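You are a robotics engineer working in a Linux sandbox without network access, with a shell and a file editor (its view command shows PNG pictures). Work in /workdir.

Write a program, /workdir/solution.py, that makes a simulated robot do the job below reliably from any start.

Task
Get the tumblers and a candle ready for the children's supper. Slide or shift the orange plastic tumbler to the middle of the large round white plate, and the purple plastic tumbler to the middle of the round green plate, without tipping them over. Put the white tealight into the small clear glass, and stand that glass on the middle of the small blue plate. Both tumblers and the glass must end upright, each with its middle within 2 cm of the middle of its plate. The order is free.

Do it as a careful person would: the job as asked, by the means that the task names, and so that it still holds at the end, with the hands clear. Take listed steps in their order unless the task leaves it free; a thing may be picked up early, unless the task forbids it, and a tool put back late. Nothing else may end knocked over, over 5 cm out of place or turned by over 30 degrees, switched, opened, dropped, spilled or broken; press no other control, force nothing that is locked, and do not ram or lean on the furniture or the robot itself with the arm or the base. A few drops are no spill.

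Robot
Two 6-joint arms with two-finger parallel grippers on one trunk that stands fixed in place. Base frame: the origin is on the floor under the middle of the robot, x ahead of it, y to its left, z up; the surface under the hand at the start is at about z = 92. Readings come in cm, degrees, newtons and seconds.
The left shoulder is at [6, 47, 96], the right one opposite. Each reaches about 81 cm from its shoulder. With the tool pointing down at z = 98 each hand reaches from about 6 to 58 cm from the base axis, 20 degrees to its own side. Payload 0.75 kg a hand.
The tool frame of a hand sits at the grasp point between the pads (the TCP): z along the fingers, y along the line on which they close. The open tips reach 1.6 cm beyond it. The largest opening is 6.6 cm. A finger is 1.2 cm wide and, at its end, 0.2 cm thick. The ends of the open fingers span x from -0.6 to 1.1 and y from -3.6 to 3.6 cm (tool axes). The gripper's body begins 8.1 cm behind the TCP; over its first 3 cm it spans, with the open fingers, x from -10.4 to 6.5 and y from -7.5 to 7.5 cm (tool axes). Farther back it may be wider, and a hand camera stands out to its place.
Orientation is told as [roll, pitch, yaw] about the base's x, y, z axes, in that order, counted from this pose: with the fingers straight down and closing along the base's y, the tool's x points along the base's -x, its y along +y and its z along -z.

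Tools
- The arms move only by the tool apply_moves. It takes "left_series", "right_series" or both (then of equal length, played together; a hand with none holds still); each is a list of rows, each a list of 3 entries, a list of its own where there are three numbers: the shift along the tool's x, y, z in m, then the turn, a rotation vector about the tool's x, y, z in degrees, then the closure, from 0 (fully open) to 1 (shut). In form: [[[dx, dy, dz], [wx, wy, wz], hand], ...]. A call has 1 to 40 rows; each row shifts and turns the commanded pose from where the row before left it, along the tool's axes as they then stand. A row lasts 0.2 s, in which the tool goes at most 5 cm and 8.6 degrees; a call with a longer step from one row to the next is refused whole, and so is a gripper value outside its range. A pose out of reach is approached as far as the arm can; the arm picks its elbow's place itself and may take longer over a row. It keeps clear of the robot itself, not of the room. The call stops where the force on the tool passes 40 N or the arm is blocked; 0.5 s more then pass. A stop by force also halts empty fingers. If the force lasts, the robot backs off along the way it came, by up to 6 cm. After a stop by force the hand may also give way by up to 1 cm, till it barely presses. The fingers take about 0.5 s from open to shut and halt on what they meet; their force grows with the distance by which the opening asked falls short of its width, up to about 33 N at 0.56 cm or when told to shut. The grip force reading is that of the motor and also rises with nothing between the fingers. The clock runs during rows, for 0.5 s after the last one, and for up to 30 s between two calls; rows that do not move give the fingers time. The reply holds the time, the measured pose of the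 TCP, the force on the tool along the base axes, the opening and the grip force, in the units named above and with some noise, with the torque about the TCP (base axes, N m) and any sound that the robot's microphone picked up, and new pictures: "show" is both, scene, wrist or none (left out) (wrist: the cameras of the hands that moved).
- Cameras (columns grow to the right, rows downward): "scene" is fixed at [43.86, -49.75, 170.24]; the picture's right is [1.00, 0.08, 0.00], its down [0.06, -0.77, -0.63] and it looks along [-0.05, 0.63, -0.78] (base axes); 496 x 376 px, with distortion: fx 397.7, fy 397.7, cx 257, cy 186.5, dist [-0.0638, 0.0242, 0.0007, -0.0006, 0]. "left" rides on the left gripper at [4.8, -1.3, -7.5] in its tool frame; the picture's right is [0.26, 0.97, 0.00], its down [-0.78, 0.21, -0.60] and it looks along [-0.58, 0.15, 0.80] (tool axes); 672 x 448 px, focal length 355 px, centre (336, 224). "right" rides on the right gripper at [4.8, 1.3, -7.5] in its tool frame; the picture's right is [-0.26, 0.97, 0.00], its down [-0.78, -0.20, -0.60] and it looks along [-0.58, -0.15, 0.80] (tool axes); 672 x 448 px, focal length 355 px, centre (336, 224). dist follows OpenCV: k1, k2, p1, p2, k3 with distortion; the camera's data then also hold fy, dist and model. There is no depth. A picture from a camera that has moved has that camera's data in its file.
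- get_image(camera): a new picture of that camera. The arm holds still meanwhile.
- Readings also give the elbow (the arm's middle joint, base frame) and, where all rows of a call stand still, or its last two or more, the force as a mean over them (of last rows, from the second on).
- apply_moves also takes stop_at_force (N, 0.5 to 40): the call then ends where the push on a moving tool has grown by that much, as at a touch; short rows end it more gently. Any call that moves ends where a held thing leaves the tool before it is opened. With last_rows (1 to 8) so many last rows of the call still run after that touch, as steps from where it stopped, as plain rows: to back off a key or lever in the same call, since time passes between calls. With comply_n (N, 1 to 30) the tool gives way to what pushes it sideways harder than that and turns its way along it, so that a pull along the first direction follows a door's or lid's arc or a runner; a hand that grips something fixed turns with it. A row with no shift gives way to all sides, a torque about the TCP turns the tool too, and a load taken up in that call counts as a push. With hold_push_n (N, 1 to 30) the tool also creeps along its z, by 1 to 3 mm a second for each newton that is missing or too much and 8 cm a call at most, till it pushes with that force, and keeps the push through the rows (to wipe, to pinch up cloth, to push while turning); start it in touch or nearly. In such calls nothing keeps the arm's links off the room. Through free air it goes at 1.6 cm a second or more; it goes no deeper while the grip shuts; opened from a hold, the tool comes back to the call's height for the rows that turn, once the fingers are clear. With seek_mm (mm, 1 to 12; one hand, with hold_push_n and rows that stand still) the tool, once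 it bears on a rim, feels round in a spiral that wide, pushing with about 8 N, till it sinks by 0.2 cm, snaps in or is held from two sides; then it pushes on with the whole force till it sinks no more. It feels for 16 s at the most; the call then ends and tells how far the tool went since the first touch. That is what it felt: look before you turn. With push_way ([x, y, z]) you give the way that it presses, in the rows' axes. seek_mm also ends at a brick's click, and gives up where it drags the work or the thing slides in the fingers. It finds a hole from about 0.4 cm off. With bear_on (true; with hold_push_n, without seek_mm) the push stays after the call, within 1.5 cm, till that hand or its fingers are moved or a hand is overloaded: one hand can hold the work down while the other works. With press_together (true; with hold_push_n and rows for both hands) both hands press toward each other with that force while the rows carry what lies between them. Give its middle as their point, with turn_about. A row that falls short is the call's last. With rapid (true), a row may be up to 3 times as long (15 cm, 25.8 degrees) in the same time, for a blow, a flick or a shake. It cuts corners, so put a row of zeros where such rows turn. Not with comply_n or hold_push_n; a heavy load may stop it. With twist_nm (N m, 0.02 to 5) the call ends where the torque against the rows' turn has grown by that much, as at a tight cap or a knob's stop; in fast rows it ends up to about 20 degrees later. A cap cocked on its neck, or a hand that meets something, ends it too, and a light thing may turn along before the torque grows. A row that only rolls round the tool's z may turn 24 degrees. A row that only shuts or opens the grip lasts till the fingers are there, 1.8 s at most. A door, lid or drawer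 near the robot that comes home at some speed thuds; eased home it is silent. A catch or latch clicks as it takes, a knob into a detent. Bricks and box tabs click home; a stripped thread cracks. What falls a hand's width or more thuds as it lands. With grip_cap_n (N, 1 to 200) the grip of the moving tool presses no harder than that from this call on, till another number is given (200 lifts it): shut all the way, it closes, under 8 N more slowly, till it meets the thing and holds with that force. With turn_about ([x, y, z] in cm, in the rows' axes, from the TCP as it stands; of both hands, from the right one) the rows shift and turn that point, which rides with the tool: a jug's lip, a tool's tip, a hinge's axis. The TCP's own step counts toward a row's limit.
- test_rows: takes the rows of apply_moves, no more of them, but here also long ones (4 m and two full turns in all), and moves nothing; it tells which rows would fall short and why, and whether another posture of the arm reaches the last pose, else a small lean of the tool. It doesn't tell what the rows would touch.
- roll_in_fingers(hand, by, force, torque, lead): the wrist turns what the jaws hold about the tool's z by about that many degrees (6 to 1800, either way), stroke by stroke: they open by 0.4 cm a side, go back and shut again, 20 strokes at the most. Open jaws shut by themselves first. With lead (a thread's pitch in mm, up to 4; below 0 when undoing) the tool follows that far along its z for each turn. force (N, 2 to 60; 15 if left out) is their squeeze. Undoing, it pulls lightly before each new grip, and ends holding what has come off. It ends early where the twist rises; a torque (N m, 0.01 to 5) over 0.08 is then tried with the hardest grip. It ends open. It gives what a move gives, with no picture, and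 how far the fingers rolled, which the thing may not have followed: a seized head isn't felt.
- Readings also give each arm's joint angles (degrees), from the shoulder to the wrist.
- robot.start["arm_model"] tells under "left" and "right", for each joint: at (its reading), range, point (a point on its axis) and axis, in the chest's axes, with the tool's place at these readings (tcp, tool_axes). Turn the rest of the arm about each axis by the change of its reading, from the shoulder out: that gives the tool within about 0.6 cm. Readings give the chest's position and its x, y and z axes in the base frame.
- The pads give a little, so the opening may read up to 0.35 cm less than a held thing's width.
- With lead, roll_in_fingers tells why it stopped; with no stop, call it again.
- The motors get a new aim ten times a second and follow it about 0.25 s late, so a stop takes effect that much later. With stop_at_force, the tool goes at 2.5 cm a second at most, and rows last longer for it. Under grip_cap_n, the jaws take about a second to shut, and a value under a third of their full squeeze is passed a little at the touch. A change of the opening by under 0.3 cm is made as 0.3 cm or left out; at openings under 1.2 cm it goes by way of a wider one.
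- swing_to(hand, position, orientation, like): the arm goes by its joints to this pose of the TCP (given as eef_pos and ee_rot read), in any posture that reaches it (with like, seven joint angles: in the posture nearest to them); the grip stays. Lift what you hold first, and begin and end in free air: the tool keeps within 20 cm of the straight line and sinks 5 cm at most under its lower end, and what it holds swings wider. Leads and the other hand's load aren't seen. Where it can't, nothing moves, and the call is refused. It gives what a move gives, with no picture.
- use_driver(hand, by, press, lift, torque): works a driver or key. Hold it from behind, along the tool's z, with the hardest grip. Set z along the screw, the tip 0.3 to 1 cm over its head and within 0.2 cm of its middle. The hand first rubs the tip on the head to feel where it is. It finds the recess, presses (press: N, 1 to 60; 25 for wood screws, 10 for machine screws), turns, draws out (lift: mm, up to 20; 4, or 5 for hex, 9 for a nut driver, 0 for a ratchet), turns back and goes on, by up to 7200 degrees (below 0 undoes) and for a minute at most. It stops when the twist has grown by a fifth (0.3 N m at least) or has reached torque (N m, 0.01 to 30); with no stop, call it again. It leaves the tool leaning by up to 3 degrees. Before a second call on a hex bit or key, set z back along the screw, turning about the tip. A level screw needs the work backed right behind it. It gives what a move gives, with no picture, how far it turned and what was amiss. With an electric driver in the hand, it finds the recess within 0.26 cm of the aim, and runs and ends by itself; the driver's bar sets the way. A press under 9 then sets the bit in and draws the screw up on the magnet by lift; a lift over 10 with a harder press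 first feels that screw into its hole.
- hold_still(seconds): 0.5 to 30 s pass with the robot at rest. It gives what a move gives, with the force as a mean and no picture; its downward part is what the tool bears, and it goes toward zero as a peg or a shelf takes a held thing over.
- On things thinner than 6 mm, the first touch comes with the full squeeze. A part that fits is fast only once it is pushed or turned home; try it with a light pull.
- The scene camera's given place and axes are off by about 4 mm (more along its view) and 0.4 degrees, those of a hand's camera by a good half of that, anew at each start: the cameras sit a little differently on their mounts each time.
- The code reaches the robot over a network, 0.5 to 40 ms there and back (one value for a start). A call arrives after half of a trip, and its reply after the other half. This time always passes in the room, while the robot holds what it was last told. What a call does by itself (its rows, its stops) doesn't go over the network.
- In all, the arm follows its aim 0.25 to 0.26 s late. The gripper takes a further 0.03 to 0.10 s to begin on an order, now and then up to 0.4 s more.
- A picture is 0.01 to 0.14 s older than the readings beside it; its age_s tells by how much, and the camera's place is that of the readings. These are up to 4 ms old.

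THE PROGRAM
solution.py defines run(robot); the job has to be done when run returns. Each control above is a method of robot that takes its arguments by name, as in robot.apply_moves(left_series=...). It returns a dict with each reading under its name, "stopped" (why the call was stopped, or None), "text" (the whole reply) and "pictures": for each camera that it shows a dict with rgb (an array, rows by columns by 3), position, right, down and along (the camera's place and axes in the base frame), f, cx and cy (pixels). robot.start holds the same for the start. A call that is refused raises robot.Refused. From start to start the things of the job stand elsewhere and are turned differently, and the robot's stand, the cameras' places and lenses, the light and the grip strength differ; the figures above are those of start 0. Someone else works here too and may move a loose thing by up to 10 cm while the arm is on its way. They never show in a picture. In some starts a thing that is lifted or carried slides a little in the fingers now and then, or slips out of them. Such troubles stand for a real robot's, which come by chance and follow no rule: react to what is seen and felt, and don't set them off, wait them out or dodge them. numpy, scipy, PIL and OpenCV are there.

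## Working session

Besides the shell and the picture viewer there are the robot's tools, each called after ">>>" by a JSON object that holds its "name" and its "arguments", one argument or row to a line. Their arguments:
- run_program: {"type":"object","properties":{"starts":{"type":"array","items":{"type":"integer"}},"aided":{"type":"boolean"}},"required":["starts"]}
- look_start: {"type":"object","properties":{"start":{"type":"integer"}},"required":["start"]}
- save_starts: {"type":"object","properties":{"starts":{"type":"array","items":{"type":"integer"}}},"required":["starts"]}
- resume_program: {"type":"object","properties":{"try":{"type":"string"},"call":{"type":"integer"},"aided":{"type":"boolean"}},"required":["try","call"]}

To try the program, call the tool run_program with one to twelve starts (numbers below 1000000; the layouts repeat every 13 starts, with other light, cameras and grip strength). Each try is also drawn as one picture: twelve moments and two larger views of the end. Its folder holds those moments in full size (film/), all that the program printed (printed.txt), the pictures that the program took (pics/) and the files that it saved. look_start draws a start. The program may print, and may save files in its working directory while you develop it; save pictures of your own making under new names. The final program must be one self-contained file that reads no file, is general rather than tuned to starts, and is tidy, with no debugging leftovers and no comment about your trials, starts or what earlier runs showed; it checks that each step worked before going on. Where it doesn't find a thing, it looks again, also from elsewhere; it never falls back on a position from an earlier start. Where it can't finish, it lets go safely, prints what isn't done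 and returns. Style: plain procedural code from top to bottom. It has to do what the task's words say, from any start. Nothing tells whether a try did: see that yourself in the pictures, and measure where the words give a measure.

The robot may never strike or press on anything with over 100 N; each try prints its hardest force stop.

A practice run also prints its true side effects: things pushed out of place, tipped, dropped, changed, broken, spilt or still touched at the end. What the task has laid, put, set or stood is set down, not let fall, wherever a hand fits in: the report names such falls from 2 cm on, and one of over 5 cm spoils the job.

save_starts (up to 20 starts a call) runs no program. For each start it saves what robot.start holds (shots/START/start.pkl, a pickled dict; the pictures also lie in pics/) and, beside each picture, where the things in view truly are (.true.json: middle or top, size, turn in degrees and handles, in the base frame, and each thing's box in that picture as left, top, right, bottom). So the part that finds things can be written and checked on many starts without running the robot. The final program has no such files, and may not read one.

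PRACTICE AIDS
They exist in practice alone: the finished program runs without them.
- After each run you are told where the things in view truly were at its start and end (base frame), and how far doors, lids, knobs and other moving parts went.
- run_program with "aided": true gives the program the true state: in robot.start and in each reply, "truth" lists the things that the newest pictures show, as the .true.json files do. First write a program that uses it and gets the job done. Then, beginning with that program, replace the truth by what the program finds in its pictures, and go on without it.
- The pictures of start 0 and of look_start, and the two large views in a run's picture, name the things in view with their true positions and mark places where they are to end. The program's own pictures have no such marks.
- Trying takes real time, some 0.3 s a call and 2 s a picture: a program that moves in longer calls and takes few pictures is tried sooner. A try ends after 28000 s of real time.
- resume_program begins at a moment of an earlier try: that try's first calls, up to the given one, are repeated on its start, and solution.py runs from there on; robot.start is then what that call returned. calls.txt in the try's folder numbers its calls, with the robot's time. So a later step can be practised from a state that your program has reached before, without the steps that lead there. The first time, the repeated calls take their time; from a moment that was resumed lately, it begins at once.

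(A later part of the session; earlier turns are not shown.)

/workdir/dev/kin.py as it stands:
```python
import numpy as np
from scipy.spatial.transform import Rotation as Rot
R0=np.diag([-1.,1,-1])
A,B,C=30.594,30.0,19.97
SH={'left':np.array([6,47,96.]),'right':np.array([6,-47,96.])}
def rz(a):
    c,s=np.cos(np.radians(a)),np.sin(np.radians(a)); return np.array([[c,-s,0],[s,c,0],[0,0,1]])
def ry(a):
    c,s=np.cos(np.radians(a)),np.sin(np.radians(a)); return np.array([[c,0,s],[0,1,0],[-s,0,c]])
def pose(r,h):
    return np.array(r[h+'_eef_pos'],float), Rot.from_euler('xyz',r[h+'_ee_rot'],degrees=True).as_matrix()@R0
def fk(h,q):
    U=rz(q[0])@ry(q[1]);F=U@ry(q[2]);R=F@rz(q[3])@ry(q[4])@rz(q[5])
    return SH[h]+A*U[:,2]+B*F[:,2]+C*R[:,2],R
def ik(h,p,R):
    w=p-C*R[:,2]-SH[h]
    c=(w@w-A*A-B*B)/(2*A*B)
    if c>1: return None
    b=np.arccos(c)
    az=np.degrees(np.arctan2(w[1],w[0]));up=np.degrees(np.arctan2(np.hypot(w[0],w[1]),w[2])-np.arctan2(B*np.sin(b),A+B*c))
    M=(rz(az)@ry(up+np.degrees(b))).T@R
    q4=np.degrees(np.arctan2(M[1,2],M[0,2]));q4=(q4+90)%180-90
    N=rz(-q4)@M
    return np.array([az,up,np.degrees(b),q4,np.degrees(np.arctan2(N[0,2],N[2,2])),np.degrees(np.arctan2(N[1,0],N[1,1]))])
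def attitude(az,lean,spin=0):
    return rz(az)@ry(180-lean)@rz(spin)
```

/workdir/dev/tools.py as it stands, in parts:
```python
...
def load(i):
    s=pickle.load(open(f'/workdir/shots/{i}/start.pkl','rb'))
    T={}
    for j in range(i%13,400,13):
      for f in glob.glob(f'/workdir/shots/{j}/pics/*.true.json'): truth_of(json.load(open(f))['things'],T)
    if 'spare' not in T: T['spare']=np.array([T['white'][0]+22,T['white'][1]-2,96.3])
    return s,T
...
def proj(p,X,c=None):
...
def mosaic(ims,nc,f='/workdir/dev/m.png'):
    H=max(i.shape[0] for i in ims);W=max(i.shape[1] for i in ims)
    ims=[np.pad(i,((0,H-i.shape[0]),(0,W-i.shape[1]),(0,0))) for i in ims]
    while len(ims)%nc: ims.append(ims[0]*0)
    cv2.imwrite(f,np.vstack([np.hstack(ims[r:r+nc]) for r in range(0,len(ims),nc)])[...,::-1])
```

View /workdir/dev/m.png

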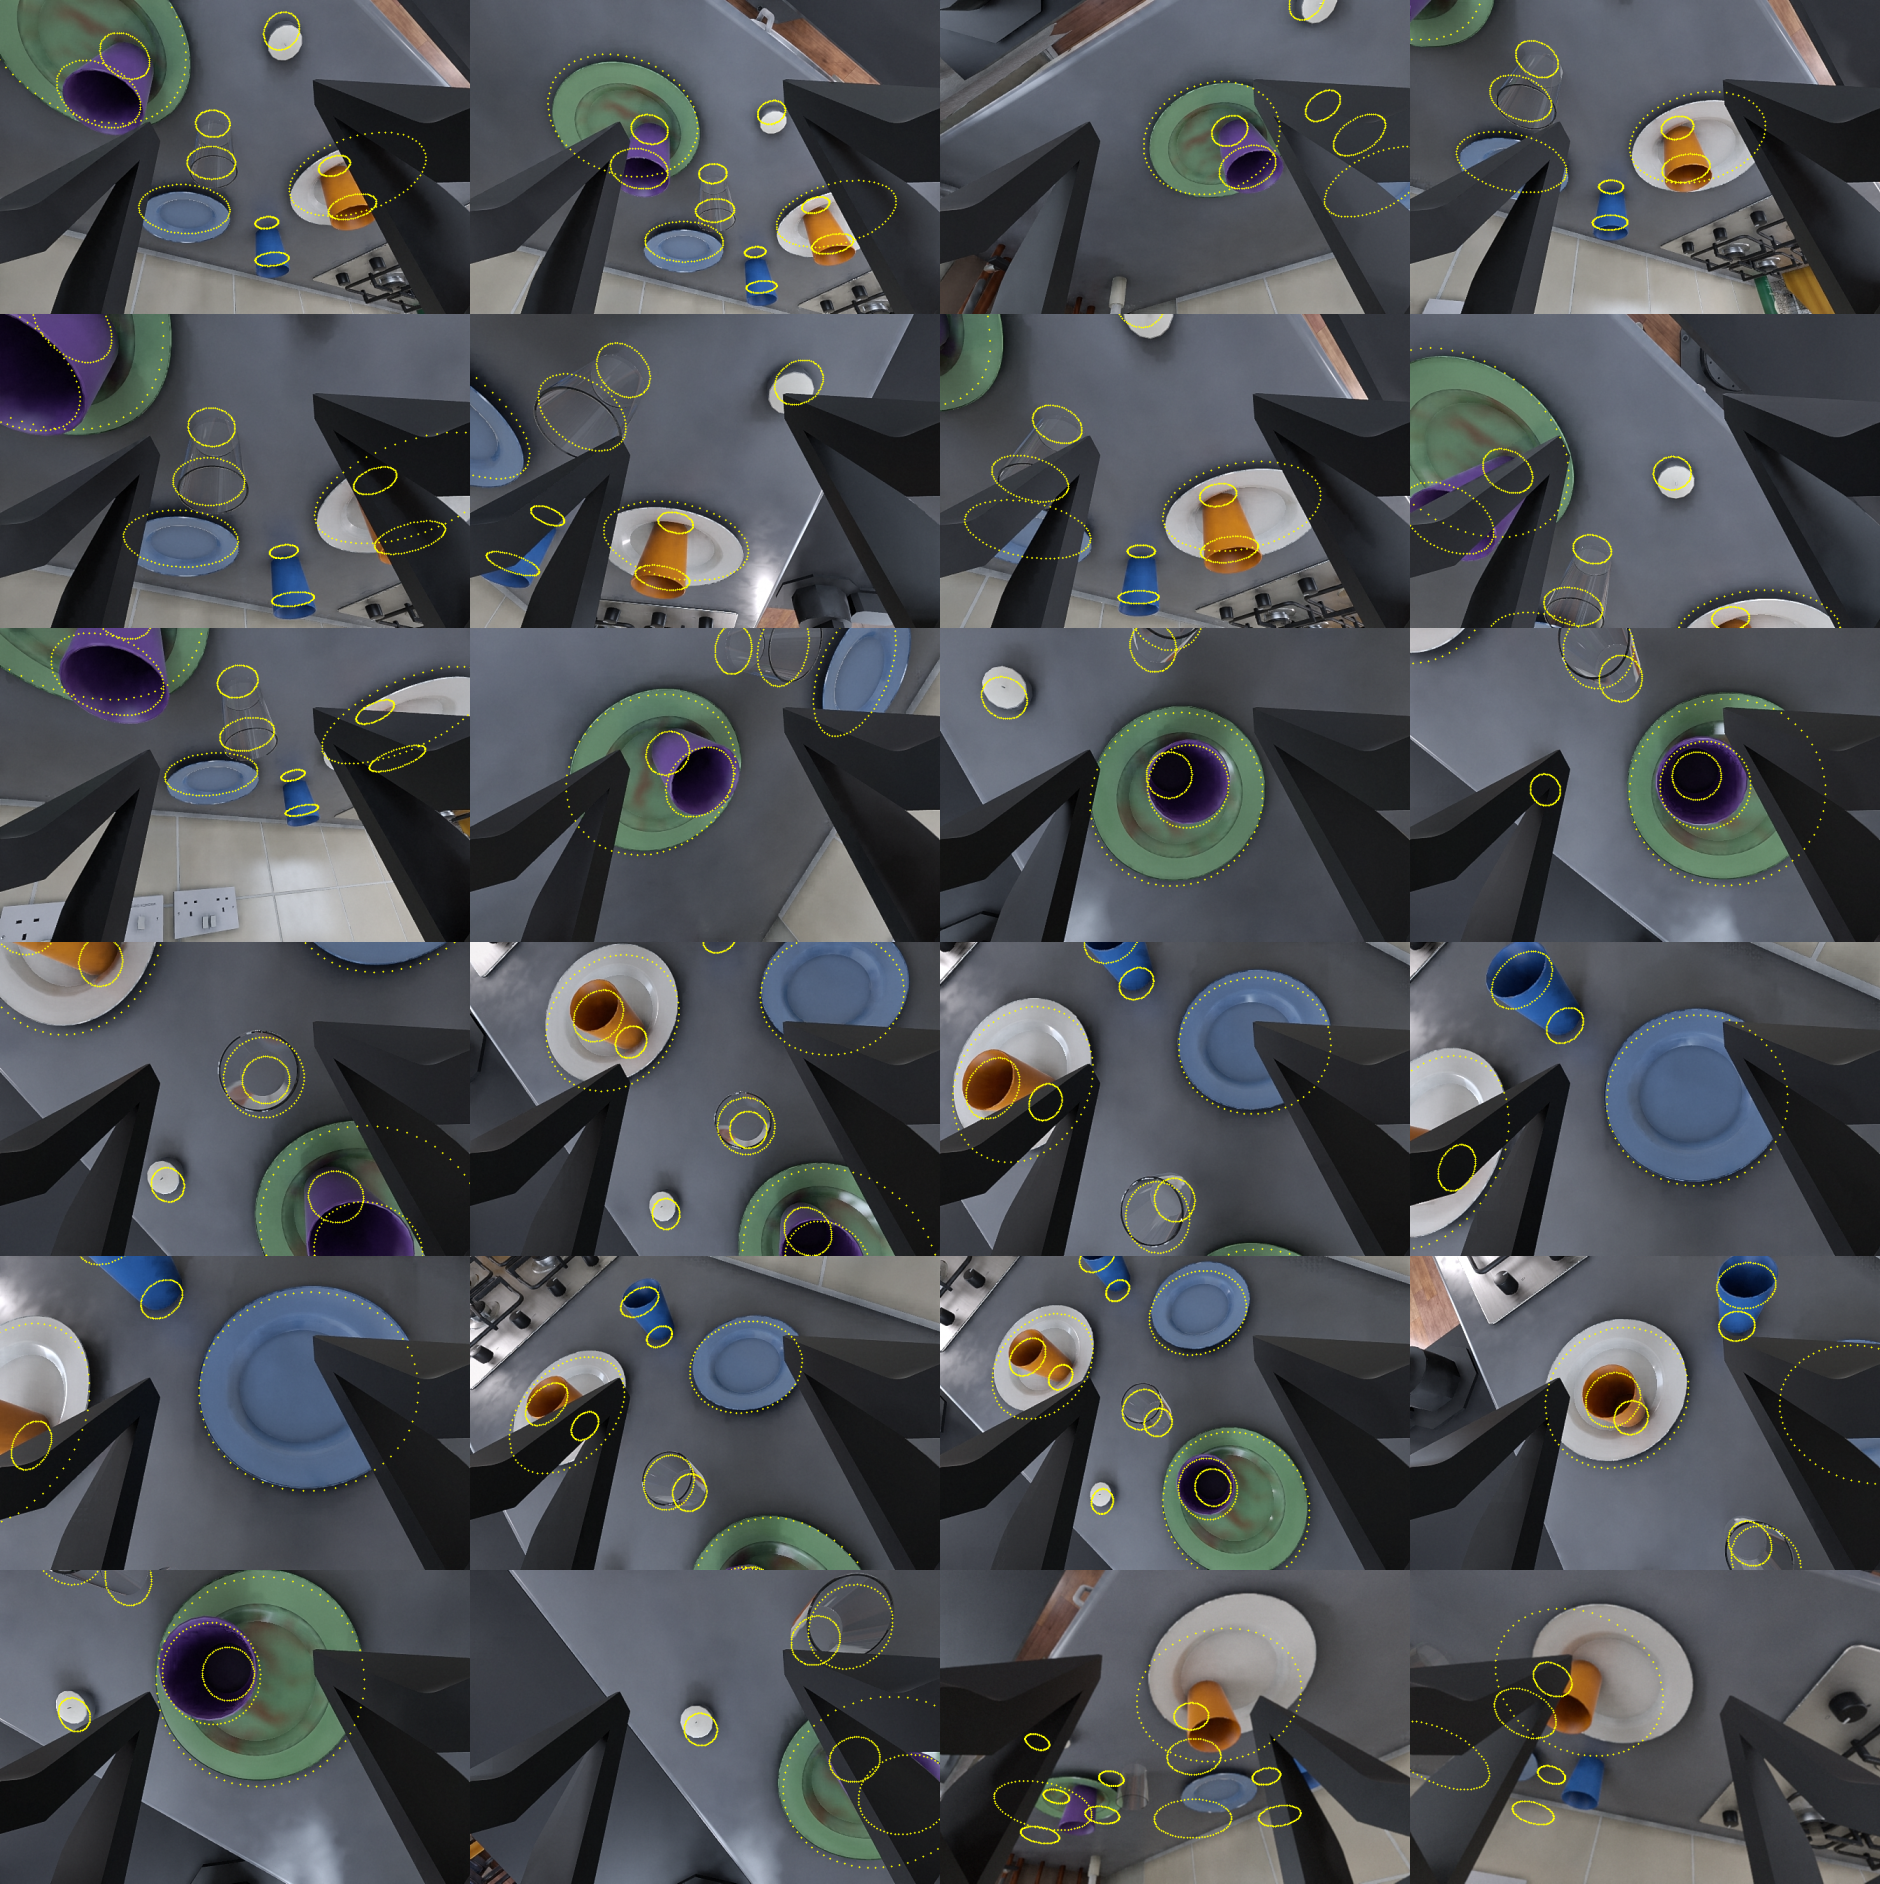

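```bash
cd /workdir/dev; cat > data.py <<'EOF'
from tools import *
def start_pics(n=20,cams=('left','right','scene')):
    for i in range(n):
        s,T=load(i)
        for c in cams: yield (f's{i}{c}',c,s['pictures'][c],s,T)
def run_pics(d,i):
    s,T=load(i)
    for k,r in enumerate(pickle.load(open(f'/workdir/runs/{d}/log.pkl','rb'))):
        if k and r.get('pictures'):
            for c,p in r['pictures'].items(): yield (f'{d}:{k}',c,p,r,T)
EOF
python3 -c "
from data import *
ims=[]
P=list(run_pics('003_start3',3))[::5]+list(run_pics('003_start16',3))[2::5]+list(start_pics())[::7]
for n,c,p,r,T in P[:24]:
    rgb=cv2.GaussianBlur(p['rgb'].astype('f4'),(0,0),1)
    L=np.log(rgb+10)
    a=L[...,0]-L[...,1];b=L[...,2]-L[...,1]
    m=(np.hypot(a,b)<.2)&(rgb[...,1]>60)
    a0,b0=np.median(a[m]),np.median(b[m]); print(n,round(a0,3),round(b0,3),np.median(rgb[m][:,1]))
    H=np.histogram2d((b-b0).ravel(),(a-a0).ravel(),bins=200,range=[[-1.2,1.2]]*2)[0]
    h=cv2.applyColorMap(np.clip(np.log1p(H)*35,0,255).astype('u1'),cv2.COLORMAP_JET)[...,::-1]
    h=cv2.resize(h,(300,300),interpolation=0).copy()
    for t in (-1,-.5,0,.5,1):
        k=int(150+t/1.2*150); h[k,::4]=255;h[::4,k]=255
    ims.append(np.hstack([cv2.resize(p['rgb'],(340,300)),h]))
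mosaic(ims[:18],3)
"
```

```text
Traceback (most recent call last):
  File "<string>", line 4, in <module>
    P=list(run_pics('003_start3',3))[::5]+list(run_pics('003_start16',3))[2::5]+list(start_pics())[::7]
                                                                                ~~~~^^^^^^^^^^^^^^
  File "/workdir/dev/data.py", line 4, in start_pics
    s,T=load(i)
        ~~~~^^^
  File "/workdir/dev/tools.py", line 15, in load
    if 'spare' not in T: T['spare']=np.array([T['white'][0]+22,T['white'][1]-2,96.3])
                                              ~^^^^^^^^^
KeyError: 'white'
```

View /workdir/dev/m.png

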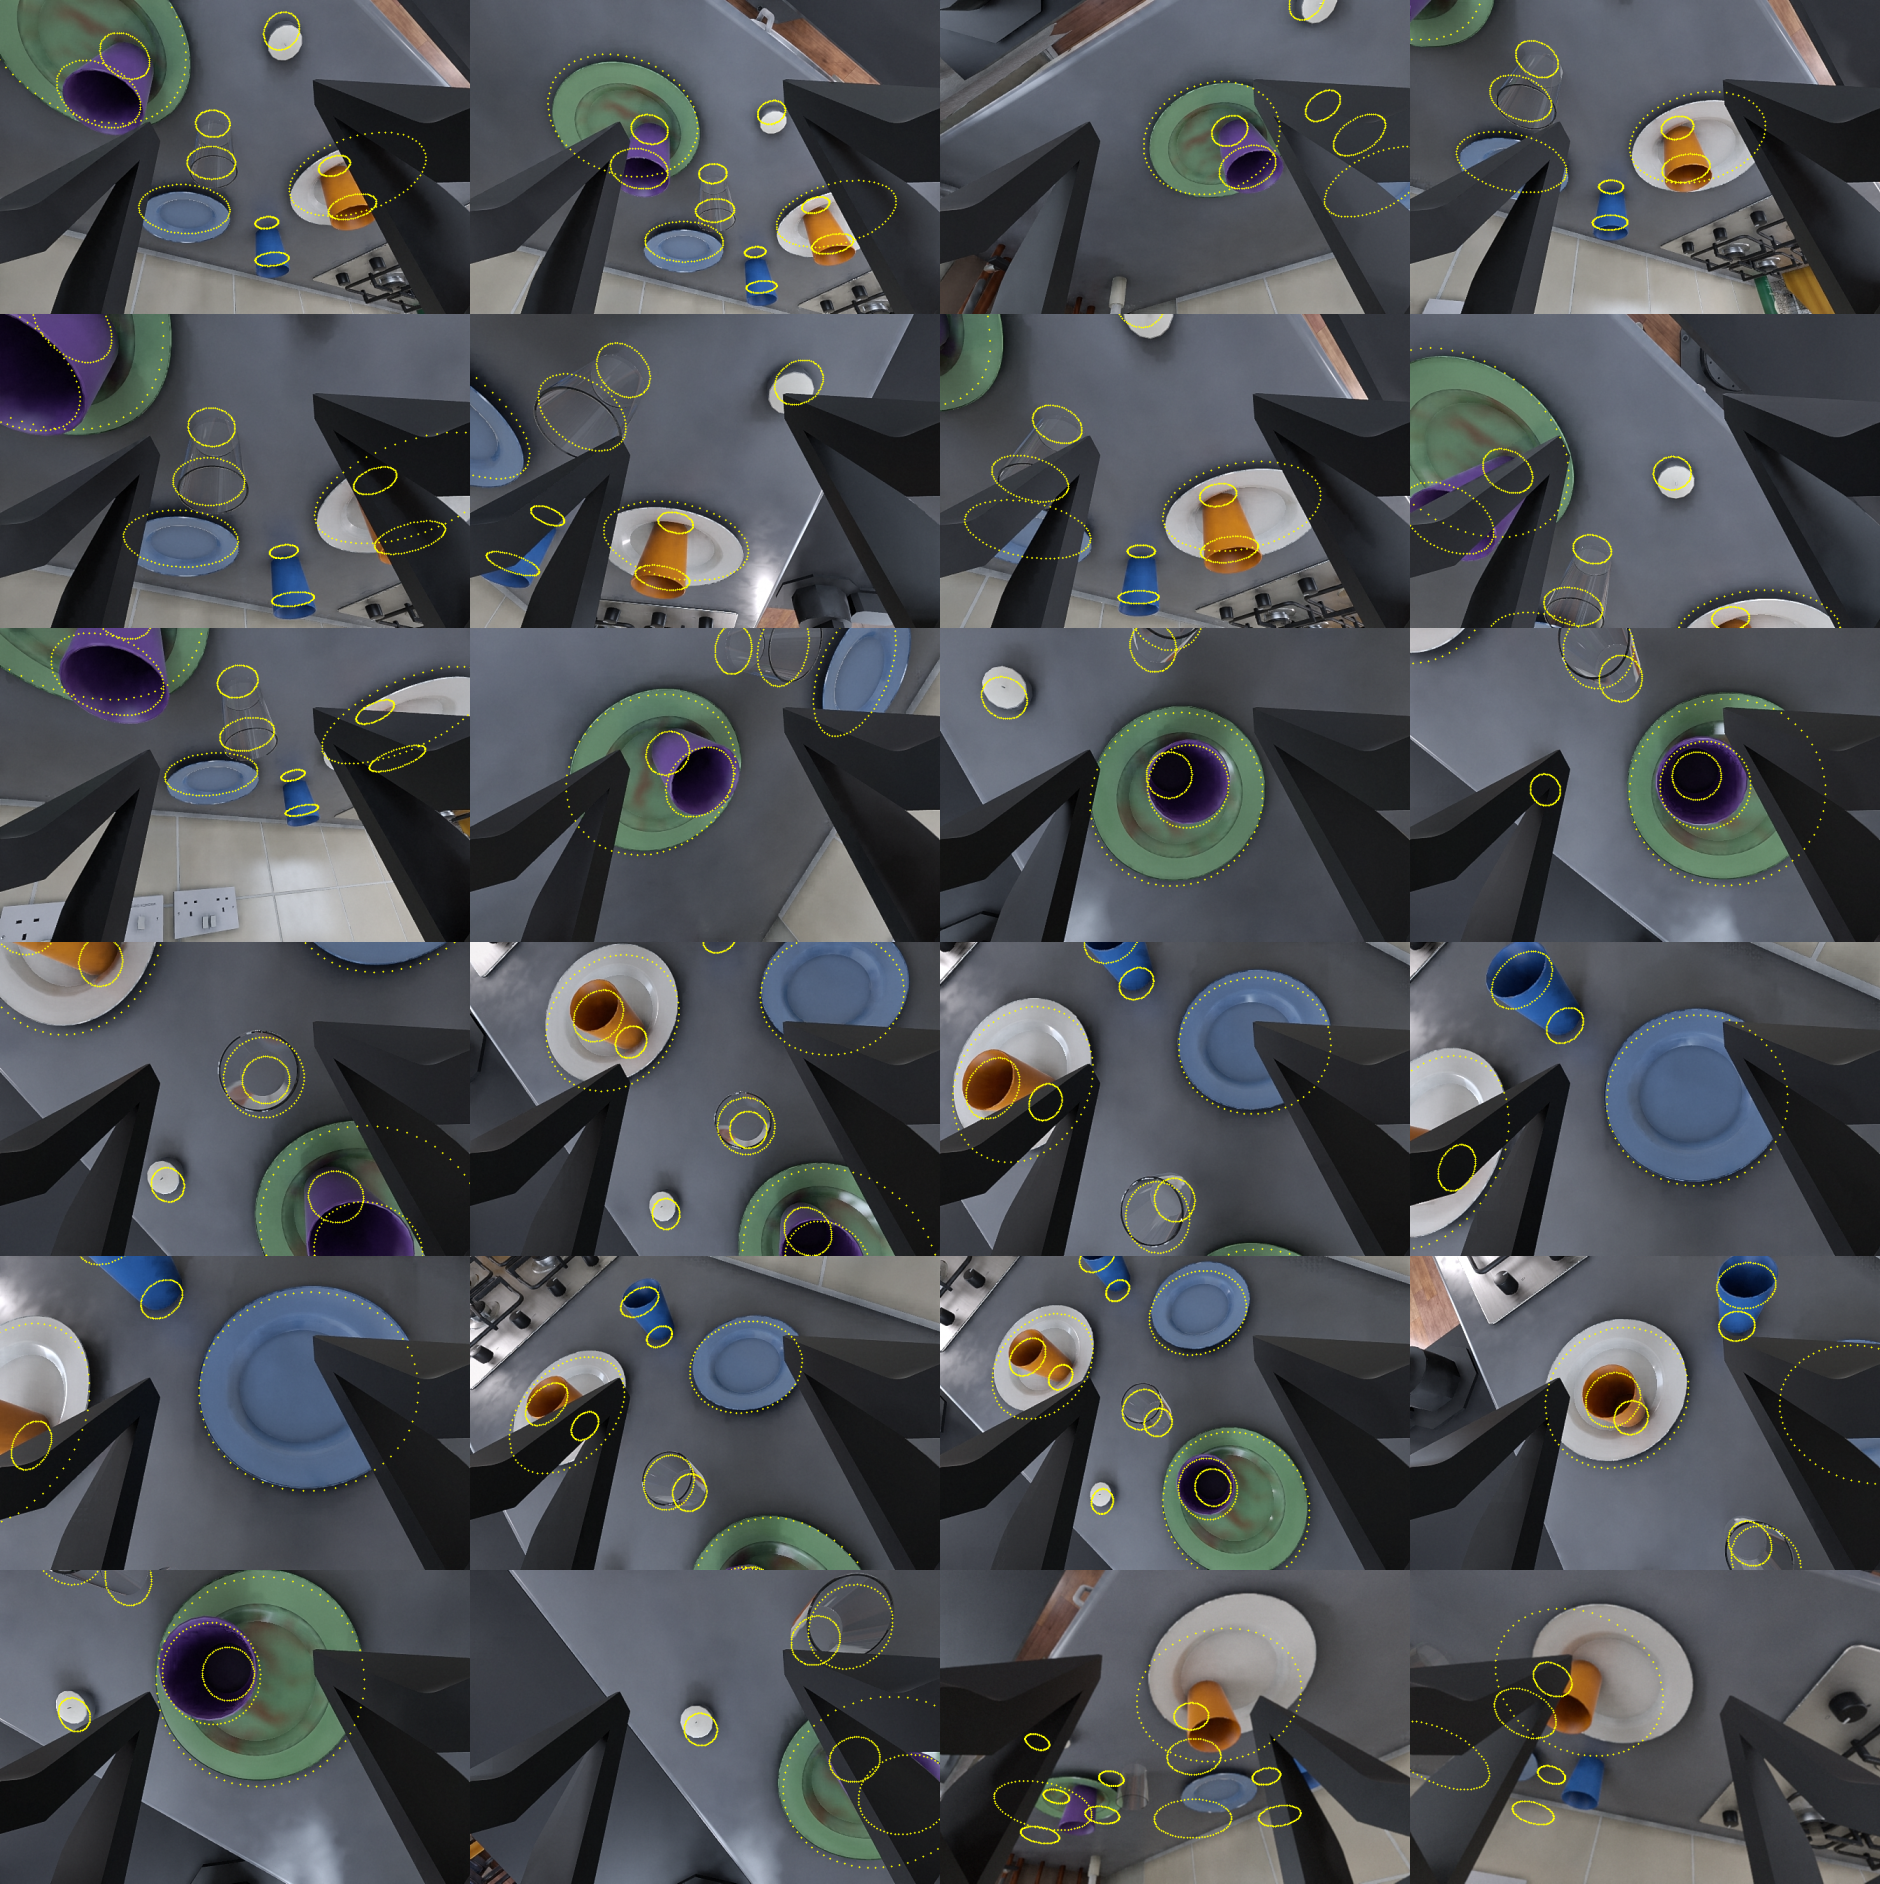

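```bash
cd /workdir/dev; rm m.png; python3 - <<'EOF'
s=open('tools.py').read()
s=s.replace("    if 'spare' not in T:","    if 'white' not in T: T['white']=T['orange']+[0,4.5,-3.7]\n    if 'green' not in T: T['green']=T['purple']+[0,-3.3,-3.7]\n    if 'spare' not in T:")
open('tools.py','w').write(s)
EOF
python3 -c "
from data import *
ims=[]
P=list(run_pics('003_start3',3))[::8]+list(run_pics('003_start16',3))[2::10]+list(start_pics())[::7]
for n,c,p,r,T in P[:24]:
    rgb=cv2.GaussianBlur(p['rgb'].astype('f4'),(0,0),1)
    L=np.log(rgb+10)
    a=L[...,0]-L[...,1];b=L[...,2]-L[...,1]
    m=(np.hypot(a,b)<.2)&(rgb[...,1]>60)
    a0,b0=np.median(a[m]),np.median(b[m]); print(n,round(a0,3),round(b0,3),round(np.median(rgb[m][:,1])),end='; ')
    H=np.histogram2d((b-b0).ravel(),(a-a0).ravel(),bins=200,range=[[-1.2,1.2]]*2)[0]
    h=cv2.applyColorMap(np.clip(np.log1p(H)*35,0,255).astype('u1'),cv2.COLORMAP_JET)[...,::-1]
    h=cv2.resize(h,(240,240),interpolation=0).copy()
    for t in (-1,-.5,0,.5,1):
        k=int(120+t/1.2*120); h[k,::4]=255;h[::4,k]=255
    ims.append(np.hstack([cv2.resize(p['rgb'],(260,240)),h]))
mosaic(ims[:18],3)
"
```

```text
003_start3:2 -0.031 0.07 97; 003_start3:26 -0.021 0.05 101; 003_start3:34 -0.031 0.078 85; 003_start3:43 -0.01 0.047 87; 003_start3:51 -0.013 0.058 93; 003_start16:20 -0.033 0.044 89; 003_start16:30 -0.027 0.047 93; 003_start16:41 -0.039 0.034 106; 003_start16:51 -0.047 0.051 96; s0left -0.026 0.06 112; s2right -0.04 0.066 93; s4scene -0.034 0.056 114; s7left -0.009 0.006 99; s9right -0.045 0.055 102; s11scene -0.005 0.017 111; s14left -0.038 0.028 101; s16right -0.031 0.044 87; s18scene -0.033 0.069 130; 
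```

View /workdir/dev/m.png

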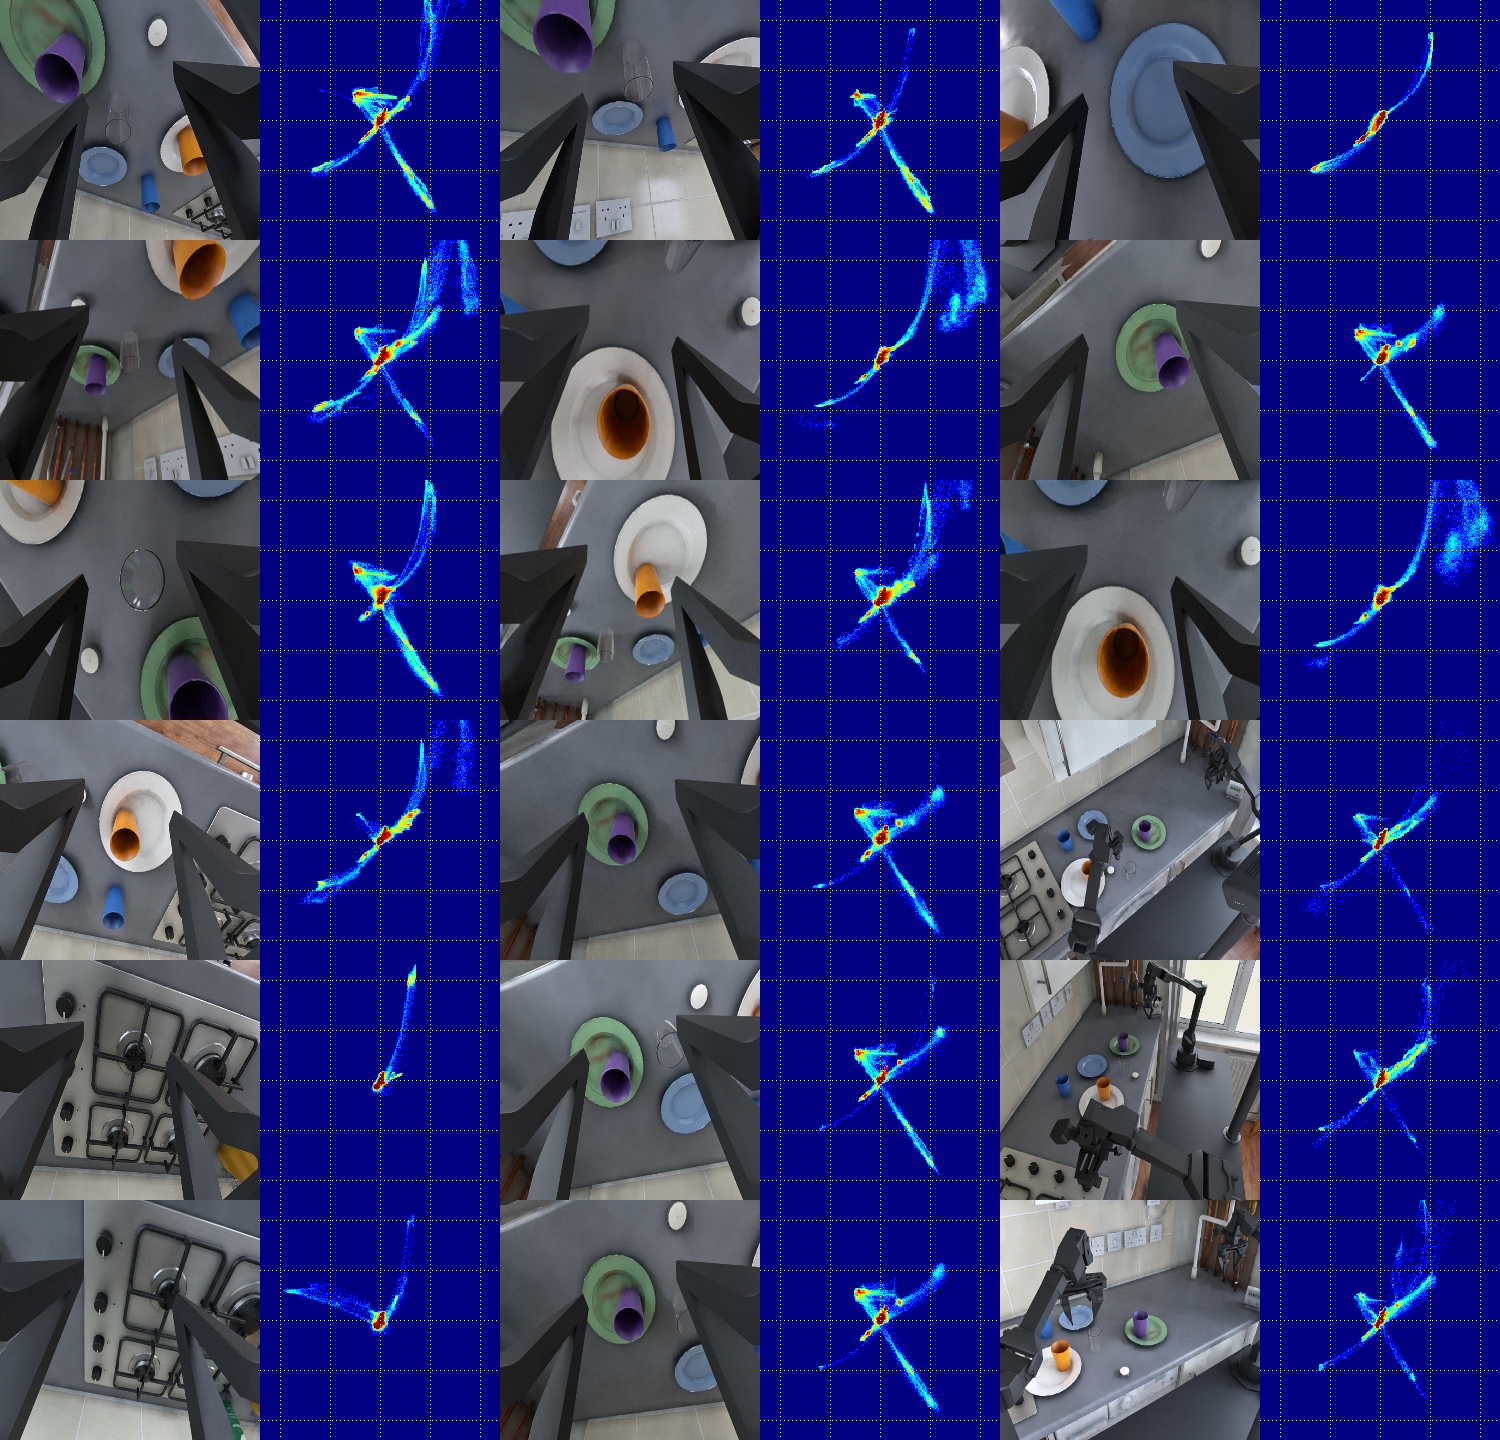

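```bash
cd /workdir/dev; cat > fing.py <<'EOF'
from data import *
from kin import pose
from scipy.optimize import least_squares
L=pickle.load(open('../runs/002_start0/log.pkl','rb'))
r=L[0];p=r['pictures']['right'];tp,tR=pose(r,'right');o,R=cam(p)
mo=tR.T@(o-tp);mR=tR.T@R
print(mo,mR.T)
def pr(X): return proj(p,np.array(X,float),(mo,mR))
def tri(obs,side):
    f=lambda v: np.concatenate([pr([v[0],side*(v[1]+op/2),v[2]])-u for op,u in obs])
    s=least_squares(f,[1,1,-2]); return s.x.round(2),np.abs(s.fun).max().round(1)
print('N+',tri([(6.6,(453,119)),(5,(423,126)),(3.3,(393,133)),(1.7,(366,141)),(0,(335,148))],1))
print('N-',tri([(6.6,(229,175)),(5,(254,169)),(3.3,(280,162)),(1.7,(306,156))],-1))
print('F-',tri([(6.6,(241,201)),(5,(266,195)),(3.3,(291,188)),(1.7,(316,182))],-1))
print('shoulder-',tri([(3.3,(157,255)),(1.7,(225,247)),(0,(290-7,245))],-1))
ims=[]
for k in (0,2,4):
    im=L[k]['pictures']['right']['rgb']
    im=cv2.LUT(im,(255*(np.arange(256)/255)**0.55).astype('uint8'))[90:]
    im=cv2.resize(im,None,fx=1.5,fy=1.5,interpolation=cv2.INTER_CUBIC)
    for x in range(0,672,50):
        for y in range(100,448,50): cv2.circle(im,(int(x*1.5),int((y-90)*1.5)),2,(255,0,0) if x%100==0 and y%100==0 else (255,255,0),-1)
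    ims.append(im)
mosaic(ims,1)
EOF
rm m.png; python3 fing.py
```

```text
[ 4.74951932  1.29101753 -7.54916816] [[-0.25503848  0.96692997  0.00134421]
 [-0.77614019 -0.20388607 -0.59668826]
 [-0.57668169 -0.15322176  0.802472  ]]
N+ (array([0.59, 0.17, 1.91]), np.float64(1.2))
N- (array([ 0.52, -0.1 ,  2.  ]), np.float64(0.4))
F- (array([-0.31, -0.18,  1.8 ]), np.float64(0.9))
shoulder- (array([ 2.33, -0.  , -4.21]), np.float64(8.9))
```

View /workdir/dev/m.png

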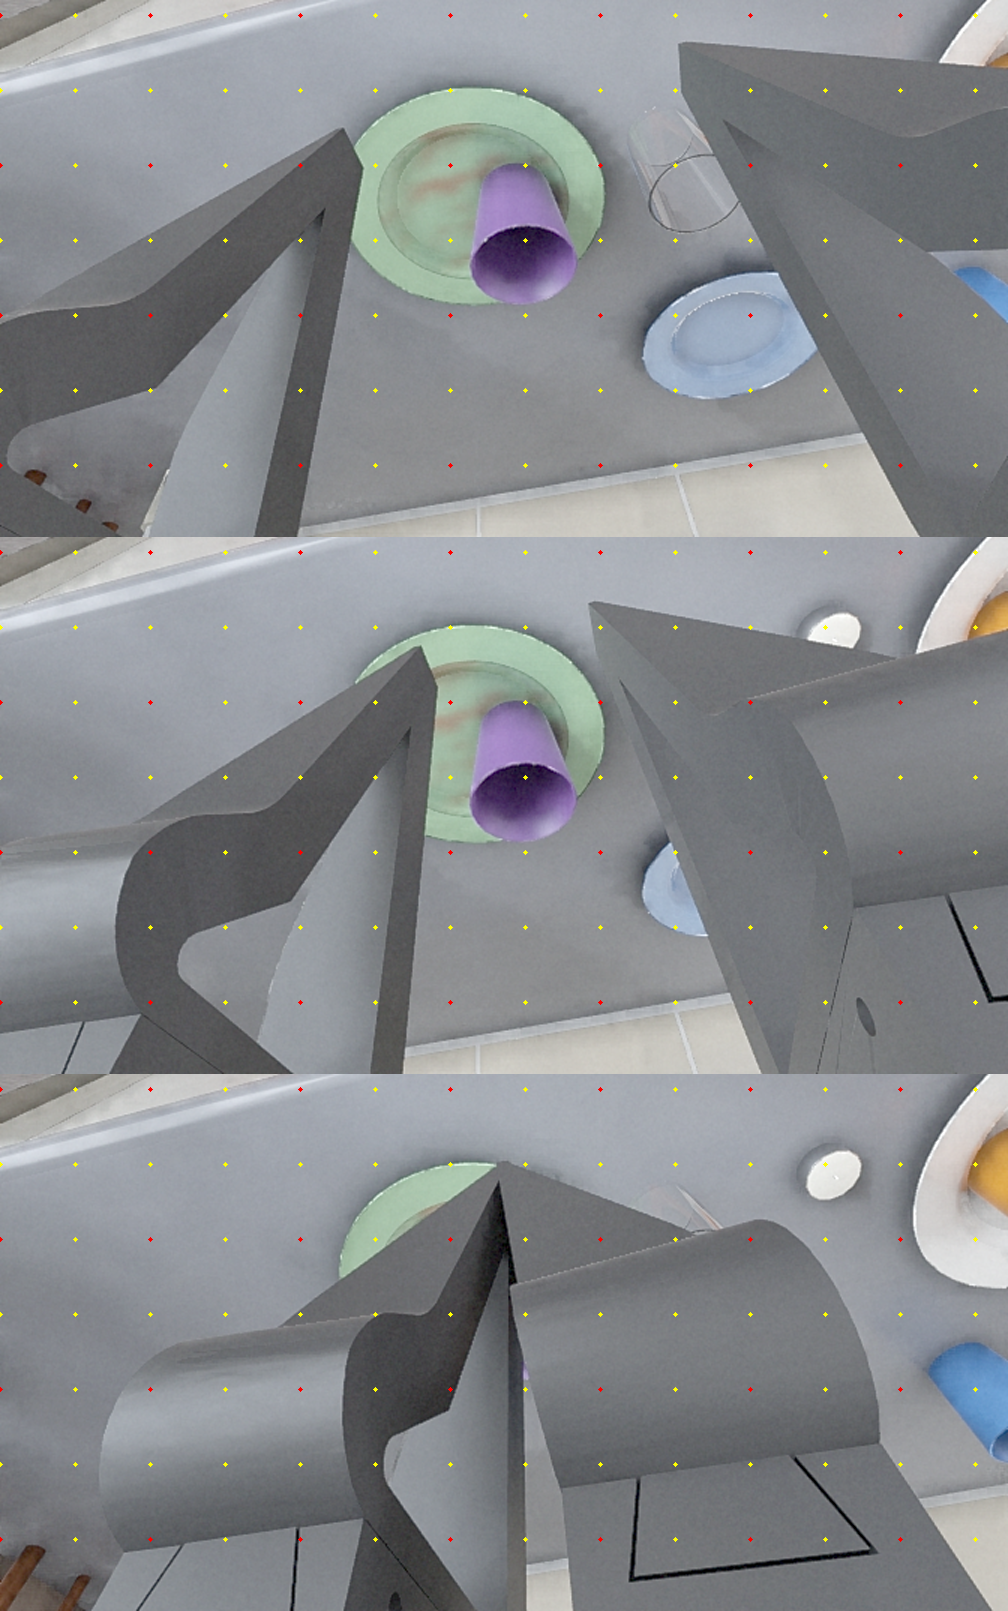

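```bash
cd /workdir/dev; cat > fing.py <<'EOF'
from data import *
from kin import pose
from scipy.optimize import least_squares
from scipy.ndimage import map_coordinates
np.set_printoptions(suppress=True,precision=2,linewidth=200)
def mount(r,h):
    tp,tR=pose(r,h);o,R=cam(r['pictures'][h]); return tR.T@(o-tp),tR.T@R
S=[load(i)[0] for i in range(20)]
M={h:(np.mean([mount(s,h)[0] for s in S],0),Rot.from_matrix([mount(s,h)[1] for s in S]).mean().as_matrix()) for h in('left','right')}
for h in M: print(h,M[h][0].round(3).tolist(),M[h][1].T.round(4).tolist())
L=pickle.load(open('../runs/002_start0/log.pkl','rb'))
obs=[(2*i+j,h,s['pictures'][h],6.6) for i,s in enumerate(S) for j,h in enumerate(('left','right'))]
obs+=[(1,'right',L[k]['pictures']['right'],L[k]['right_opening']) for k in (1,2,3)]+[(0,'left',L[6]['pictures']['left'],3.3)]
# outline: U (outer, back), N (near tip), F (far tip), W (inner, back)
V=np.array([[1.6,1.3,-1.5],[.65,.05,1.8],[-.25,0,1.7],[-2.0,.2,-3.5]])
def lines(V,h,op,d):
    o,R=M[h]
    return [proj({'f':354.8,'cx':336,'cy':224},(V+[0,op/2,0])*[1,s,1],(o+d[:3],R@Rot.from_rotvec(d[3:],degrees=True).as_matrix())) for s in(-1,1)]
def grab(p,ls,W):
    g=cv2.GaussianBlur(np.log(p['rgb'].mean(2)+10).astype('f4'),(0,0),.8);out=[]
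    for k,l in enumerate(ls):
        for e in range(3):
            a,b=l[e],l[e+1];t=(b-a)/np.linalg.norm(b-a);n=np.array([t[1],-t[0]])*(1 if k==0 else -1)
            for f in np.linspace(.15,.85,10):
                c=a+(b-a)*f;w=np.arange(-W,W+.01,.25);u=c+w[:,None]*n
                if u.min()<2 or u[:,0].max()>669 or u[:,1].max()>445: continue
                pr=map_coordinates(g,u.T[::-1],order=1);d=pr[4:]-pr[:-4];i=d.argmax()
                if d[i]>.08 and 0<i<len(d)-1: out.append((k,e,*(u[i+2]+.5)))
    return np.array(out)
D=np.zeros((40,6))
def res1(V,h,op,d,E):
    ls=np.array(lines(V,h,op,d));k,e=E[:,0].astype(int),E[:,1].astype(int)
    a,b=ls[k,e],ls[k,e+1];t=(b-a)/np.linalg.norm(b-a,axis=1)[:,None];q=E[:,2:]-a
    return q[:,0]*t[:,1]-q[:,1]*t[:,0]
sig=np.array([.22]*3+[.22]*3)
for W in (22,12,6,3,3):
    Es=[grab(p,lines(V,h,op,D[i]),W) for i,h,p,op in obs]
    def unpack(x): 
        v=V.copy();v[1:3]=x[:6].reshape(2,3);v[[0,3],:2]=x[6:10].reshape(2,2);return v,x[10:].reshape(-1,6)
    def f(x):
        v,d=unpack(x)
        return np.concatenate([res1(v,h,op,d[i],E) for (i,h,p,op),E in zip(obs,Es)]+[(d/sig).ravel()*.5])
    s=least_squares(f,np.r_[V[1:3].ravel(),V[[0,3],:2].ravel(),D.ravel()],loss='soft_l1',f_scale=W/6,max_nfev=12)
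    V,D=unpack(s.x);print(W,V.round(2).tolist(),np.median(np.abs(s.fun)),D.std(0),np.abs(D).max(0),flush=True)
print(D[::2].mean(0),D[1::2].mean(0),D[:2])
EOF
time python3 fing.py
```

```text
left [4.763, -1.269, -7.458] [[0.2561, 0.9666, 0.0003], [-0.7756, 0.2057, -0.5968], [-0.577, 0.1526, 0.8024]]
right [4.771, 1.264, -7.545] [[-0.2559, 0.9667, 0.0004], [-0.7756, -0.2051, -0.597], [-0.577, -0.1531, 0.8023]]
22 [[0.66, 3.83, -1.5], [0.79, 0.03, 1.83], [-0.04, -0.06, 1.5], [-1.97, 0.47, -3.5]] 0.6643344902906232 [0.21 0.23 0.38 0.86 1.14 0.69] [0.53 0.68 1.23 2.41 3.12 2.63]
12 [[0.36, 4.74, -1.5], [0.82, 0.05, 1.84], [-0.03, -0.04, 1.57], [-1.95, 0.49, -3.5]] 0.746121593781714 [0.24 0.24 0.39 0.99 1.37 0.76] [0.5  0.65 1.22 3.42 3.15 2.97]
6 [[-5.69, 22.71, -1.5], [0.85, 0.02, 1.72], [-0.1, -0.02, 1.61], [-2.13, 0.58, -3.5]] 0.45711756625496136 [0.26 0.24 0.34 0.99 1.29 0.81] [0.47 0.63 1.09 2.45 2.65 3.08]
3 [[-6.05, 23.03, -1.5], [0.83, 0.02, 1.69], [-0.12, -0.01, 1.6], [-2.07, 0.55, -3.5]] 0.23027868746919947 [0.22 0.19 0.33 0.57 0.84 0.75] [0.45 0.54 1.07 1.42 2.44 2.87]
3 [[-12.52, 41.24, -1.5], [0.81, 0.02, 1.7], [-0.13, -0.01, 1.62], [-2.0, 0.51, -3.5]] 0.2049165884858053 [0.18 0.19 0.31 0.32 0.73 0.75] [0.38 0.63 1.   1.54 2.92 2.9 ]
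[ 0.03  0.04 -0.18 -0.09 -0.13  0.46] [-0.03  0.08  0.09  0.03 -0.47  0.22] [[-0.02  0.14 -0.14 -0.29 -0.19  0.06]
 [ 0.26 -0.12 -0.23 -0.07 -0.04  0.13]]
real	0m46.433s
user	0m57.211s
sys	0m0.432s
```

```bash
cd /workdir/dev; cat > fing2.py <<'EOF'
from data import *
from kin import pose
from scipy.optimize import least_squares
np.set_printoptions(suppress=True,precision=2,linewidth=200)
o=np.array([4.77,1.265,-7.5])+[.26,-.12,-.23];R=np.array([[-0.2559, 0.9667, 0.0004], [-0.7756, -0.2051, -0.597], [-0.577, -0.1531, 0.8023]]).T
pr=lambda X: proj({'f':354.8,'cx':336,'cy':224},np.array(X,float),(o,R))
def line(obs,z0,z1,x0,ax=2):
    def f(v):
        out=[]
        for s,op,pts in obs:
            if ax==2: a,b=pr([[v[0],s*(v[1]+op/2),z0],[v[2],s*(v[3]+op/2),z1]])
            t=(b-a)/np.linalg.norm(b-a)
            out+=[(u[0]-a[0])*t[1]-(u[1]-a[1])*t[0] for u in pts]
        return out
    s=least_squares(f,x0);print(s.x,s.fun)
line([(-1,6.6,[(229,175),(0,301)]),(-1,3.3,[(280,162),(97,277)]),(-1,0,[(333,148),(187,258)]),(1,6.6,[(453,119),(672,135)]),(1,3.3,[(393,133),(598,171)]),(1,0,[(337,147),(470,194)])],1.7,-3,[.8,0,2,2])
line([(-1,6.6,[(229,175),(90,289)]),(-1,3.3,[(280,162),(180,270)]),(-1,0,[(333,160),(287,248)]),(1,6.6,[(453,119),(600,180)])],1.7,-3,[.8,0,2,1])
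def tri(obs):
    f=lambda v: np.concatenate([pr([v[0],s*(v[1]+op/2),v[2]])-u for s,op,u in obs])
    s=least_squares(f,[2,1,-3]); print(s.x,s.fun)
tri([(-1,6.6,(103,349)),(-1,3.3,(195,333)),(-1,0,(300,315))])
tri([(-1,6.6,(85,291)),(-1,3.3,(176,273)),(-1,0,(281,250)),(1,6.6,(608,180))])
tri([(1,0,(341,231)),(1,3.3,(500,198))])
print(pr([[2.6,2.7,-4.3],[2.7,2.6,-4.6],[2.8,-2.6,-4.6],[3,2.6,-5.2],[3,-2.6,-5.2]]))
S=[load(i)[0] for i in range(8)]
for s in S:
  for h in('left','right'):
    tp,tR=pose(s,h);print(tR.T@(cam(s['pictures'][h])[0]-tp),end='')
  print()
EOF
python3 fing2.py
```

```text
[0.8  0.21 1.76 2.25] [ 0.5  -1.26  0.27  1.33 -0.44  3.38  0.09  2.28  0.23  0.06 -0.39  0.82]
[ 0.96 -0.18  1.86  0.34] [ 1.33  2.64 -0.5   0.28  1.54  2.88  2.04  4.5 ]
[ 1.18  0.43 -4.39] [-0.66  0.26  1.26 -0.12 -0.6  -0.12]
[ 1.97  0.55 -3.82] [-2.07 -0.53 -0.38 -1.6  -3.63  0.47 -3.44  3.15]
[ 2.75  0.6  -4.71] [ 0.02  0.08 -0.02 -0.07]
[[528.66 180.33]
 [531.72 188.85]
 [ 88.57 275.06]
 [565.56 196.08]
 [ 44.62 302.22]]
[ 4.73 -1.26 -7.42][ 4.75  1.29 -7.55]
[ 4.83 -1.26 -7.47][ 4.75  1.22 -7.54]
[ 4.71 -1.28 -7.44][ 4.75  1.27 -7.54]
[ 4.79 -1.3  -7.46][ 4.76  1.26 -7.56]
[ 4.76 -1.31 -7.49][ 4.75  1.28 -7.53]
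[ 4.77 -1.3  -7.47][ 4.79  1.26 -7.53]
[ 4.72 -1.27 -7.46][ 4.75  1.28 -7.56]
[ 4.74 -1.25 -7.45][ 4.88  1.29 -7.5 ]
```

```bash
cd /workdir/dev; sed -i 's/^V=np.array.*/V=np.array([[1.45,1.55,-1.5],[.8,.08,1.7],[-.13,0,1.62],[-2.0,.5,-3.5]])/; s/for W in (22,12,6,3,3)/for W in (20,10,5,3)/; s/D=np.zeros((40,6))/D=np.zeros((40,6));D[1,:3]=[.26,-.12,-.23]/' fing.py
python3 - <<'EOF'
s=open('/workdir/dev/fing.py').read()
s=s.replace("v,d=unpack(x)\n        return np.concatenate([","v,d=unpack(x)\n        return np.concatenate([[(v[0,0]-1.45)*30]]+[")
s=s.replace("(d/sig).ravel()*.5","(d/sig).ravel()*np.tile([.7,.7,.7,2,2,2],40)")
open('/workdir/dev/fing.py','w').write(s)
EOF
time python3 fing.py
```

```text
left [4.763, -1.269, -7.458] [[0.2561, 0.9666, 0.0003], [-0.7756, 0.2057, -0.5968], [-0.577, 0.1526, 0.8024]]
right [4.771, 1.264, -7.545] [[-0.2559, 0.9667, 0.0004], [-0.7756, -0.2051, -0.597], [-0.577, -0.1531, 0.8023]]
20 [[0.99, 3.61, -1.5], [1.02, 0.05, 1.86], [0.18, -0.05, 1.52], [-1.66, 0.45, -3.5]] 0.6991151106293891 [0.18 0.15 0.29 0.12 0.47 0.42] [0.71 0.38 0.88 0.52 1.59 1.49]
10 [[1.4, 1.95, -1.5], [0.85, 0.07, 1.86], [-0.04, -0.01, 1.66], [-1.81, 0.46, -3.5]] 0.5479623085070249 [0.19 0.16 0.29 0.04 0.55 0.46] [0.59 0.36 0.87 0.09 1.8  1.24]
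5 [[1.44, 1.64, -1.5], [0.85, 0.04, 1.73], [-0.12, -0.01, 1.62], [-1.95, 0.49, -3.5]] 0.2477413235963999 [0.19 0.14 0.28 0.02 0.26 0.26] [0.52 0.35 0.8  0.05 1.04 0.97]
3 [[1.44, 1.61, -1.5], [0.87, 0.02, 1.68], [-0.14, -0.01, 1.62], [-1.98, 0.5, -3.5]] 0.20281415526578073 [0.19 0.14 0.27 0.02 0.02 0.18] [0.49 0.34 0.8  0.05 0.06 0.71]
[ 0.05  0.01 -0.09  0.01  0.01  0.02] [-0.01  0.    0.07 -0.   -0.01  0.09] [[-0.06  0.11 -0.18 -0.01  0.01  0.03]
 [ 0.25 -0.11 -0.26 -0.03 -0.06  0.15]]
real	0m39.044s
user	0m47.721s
sys	0m0.352s
```

```bash
cd /workdir/dev; rm -f m.png; python3 -c "
from data import *
ims=[]
P=list(run_pics('003_start3',3))+list(run_pics('003_start16',3))
for n,c,p,r,T in P:
    u=proj(p,T['glass']+[0,0,2]);d=np.linalg.norm(T['glass']+[0,0,4]-p['position'])
    if 50<u[0]<620 and 30<u[1]<420 and d<30 and p['along'][2]<-.75:
        s=int(7*355/d);x,y=u.astype(int)
        im=np.pad(p['rgb'],((s,s),(s,s),(0,0)))[y:y+2*s,x:x+2*s]
        ims.append(cv2.resize(im,(320,320),interpolation=cv2.INTER_CUBIC))
print(len(ims))
mosaic(ims[:20],5)
"
```

```text
18
```

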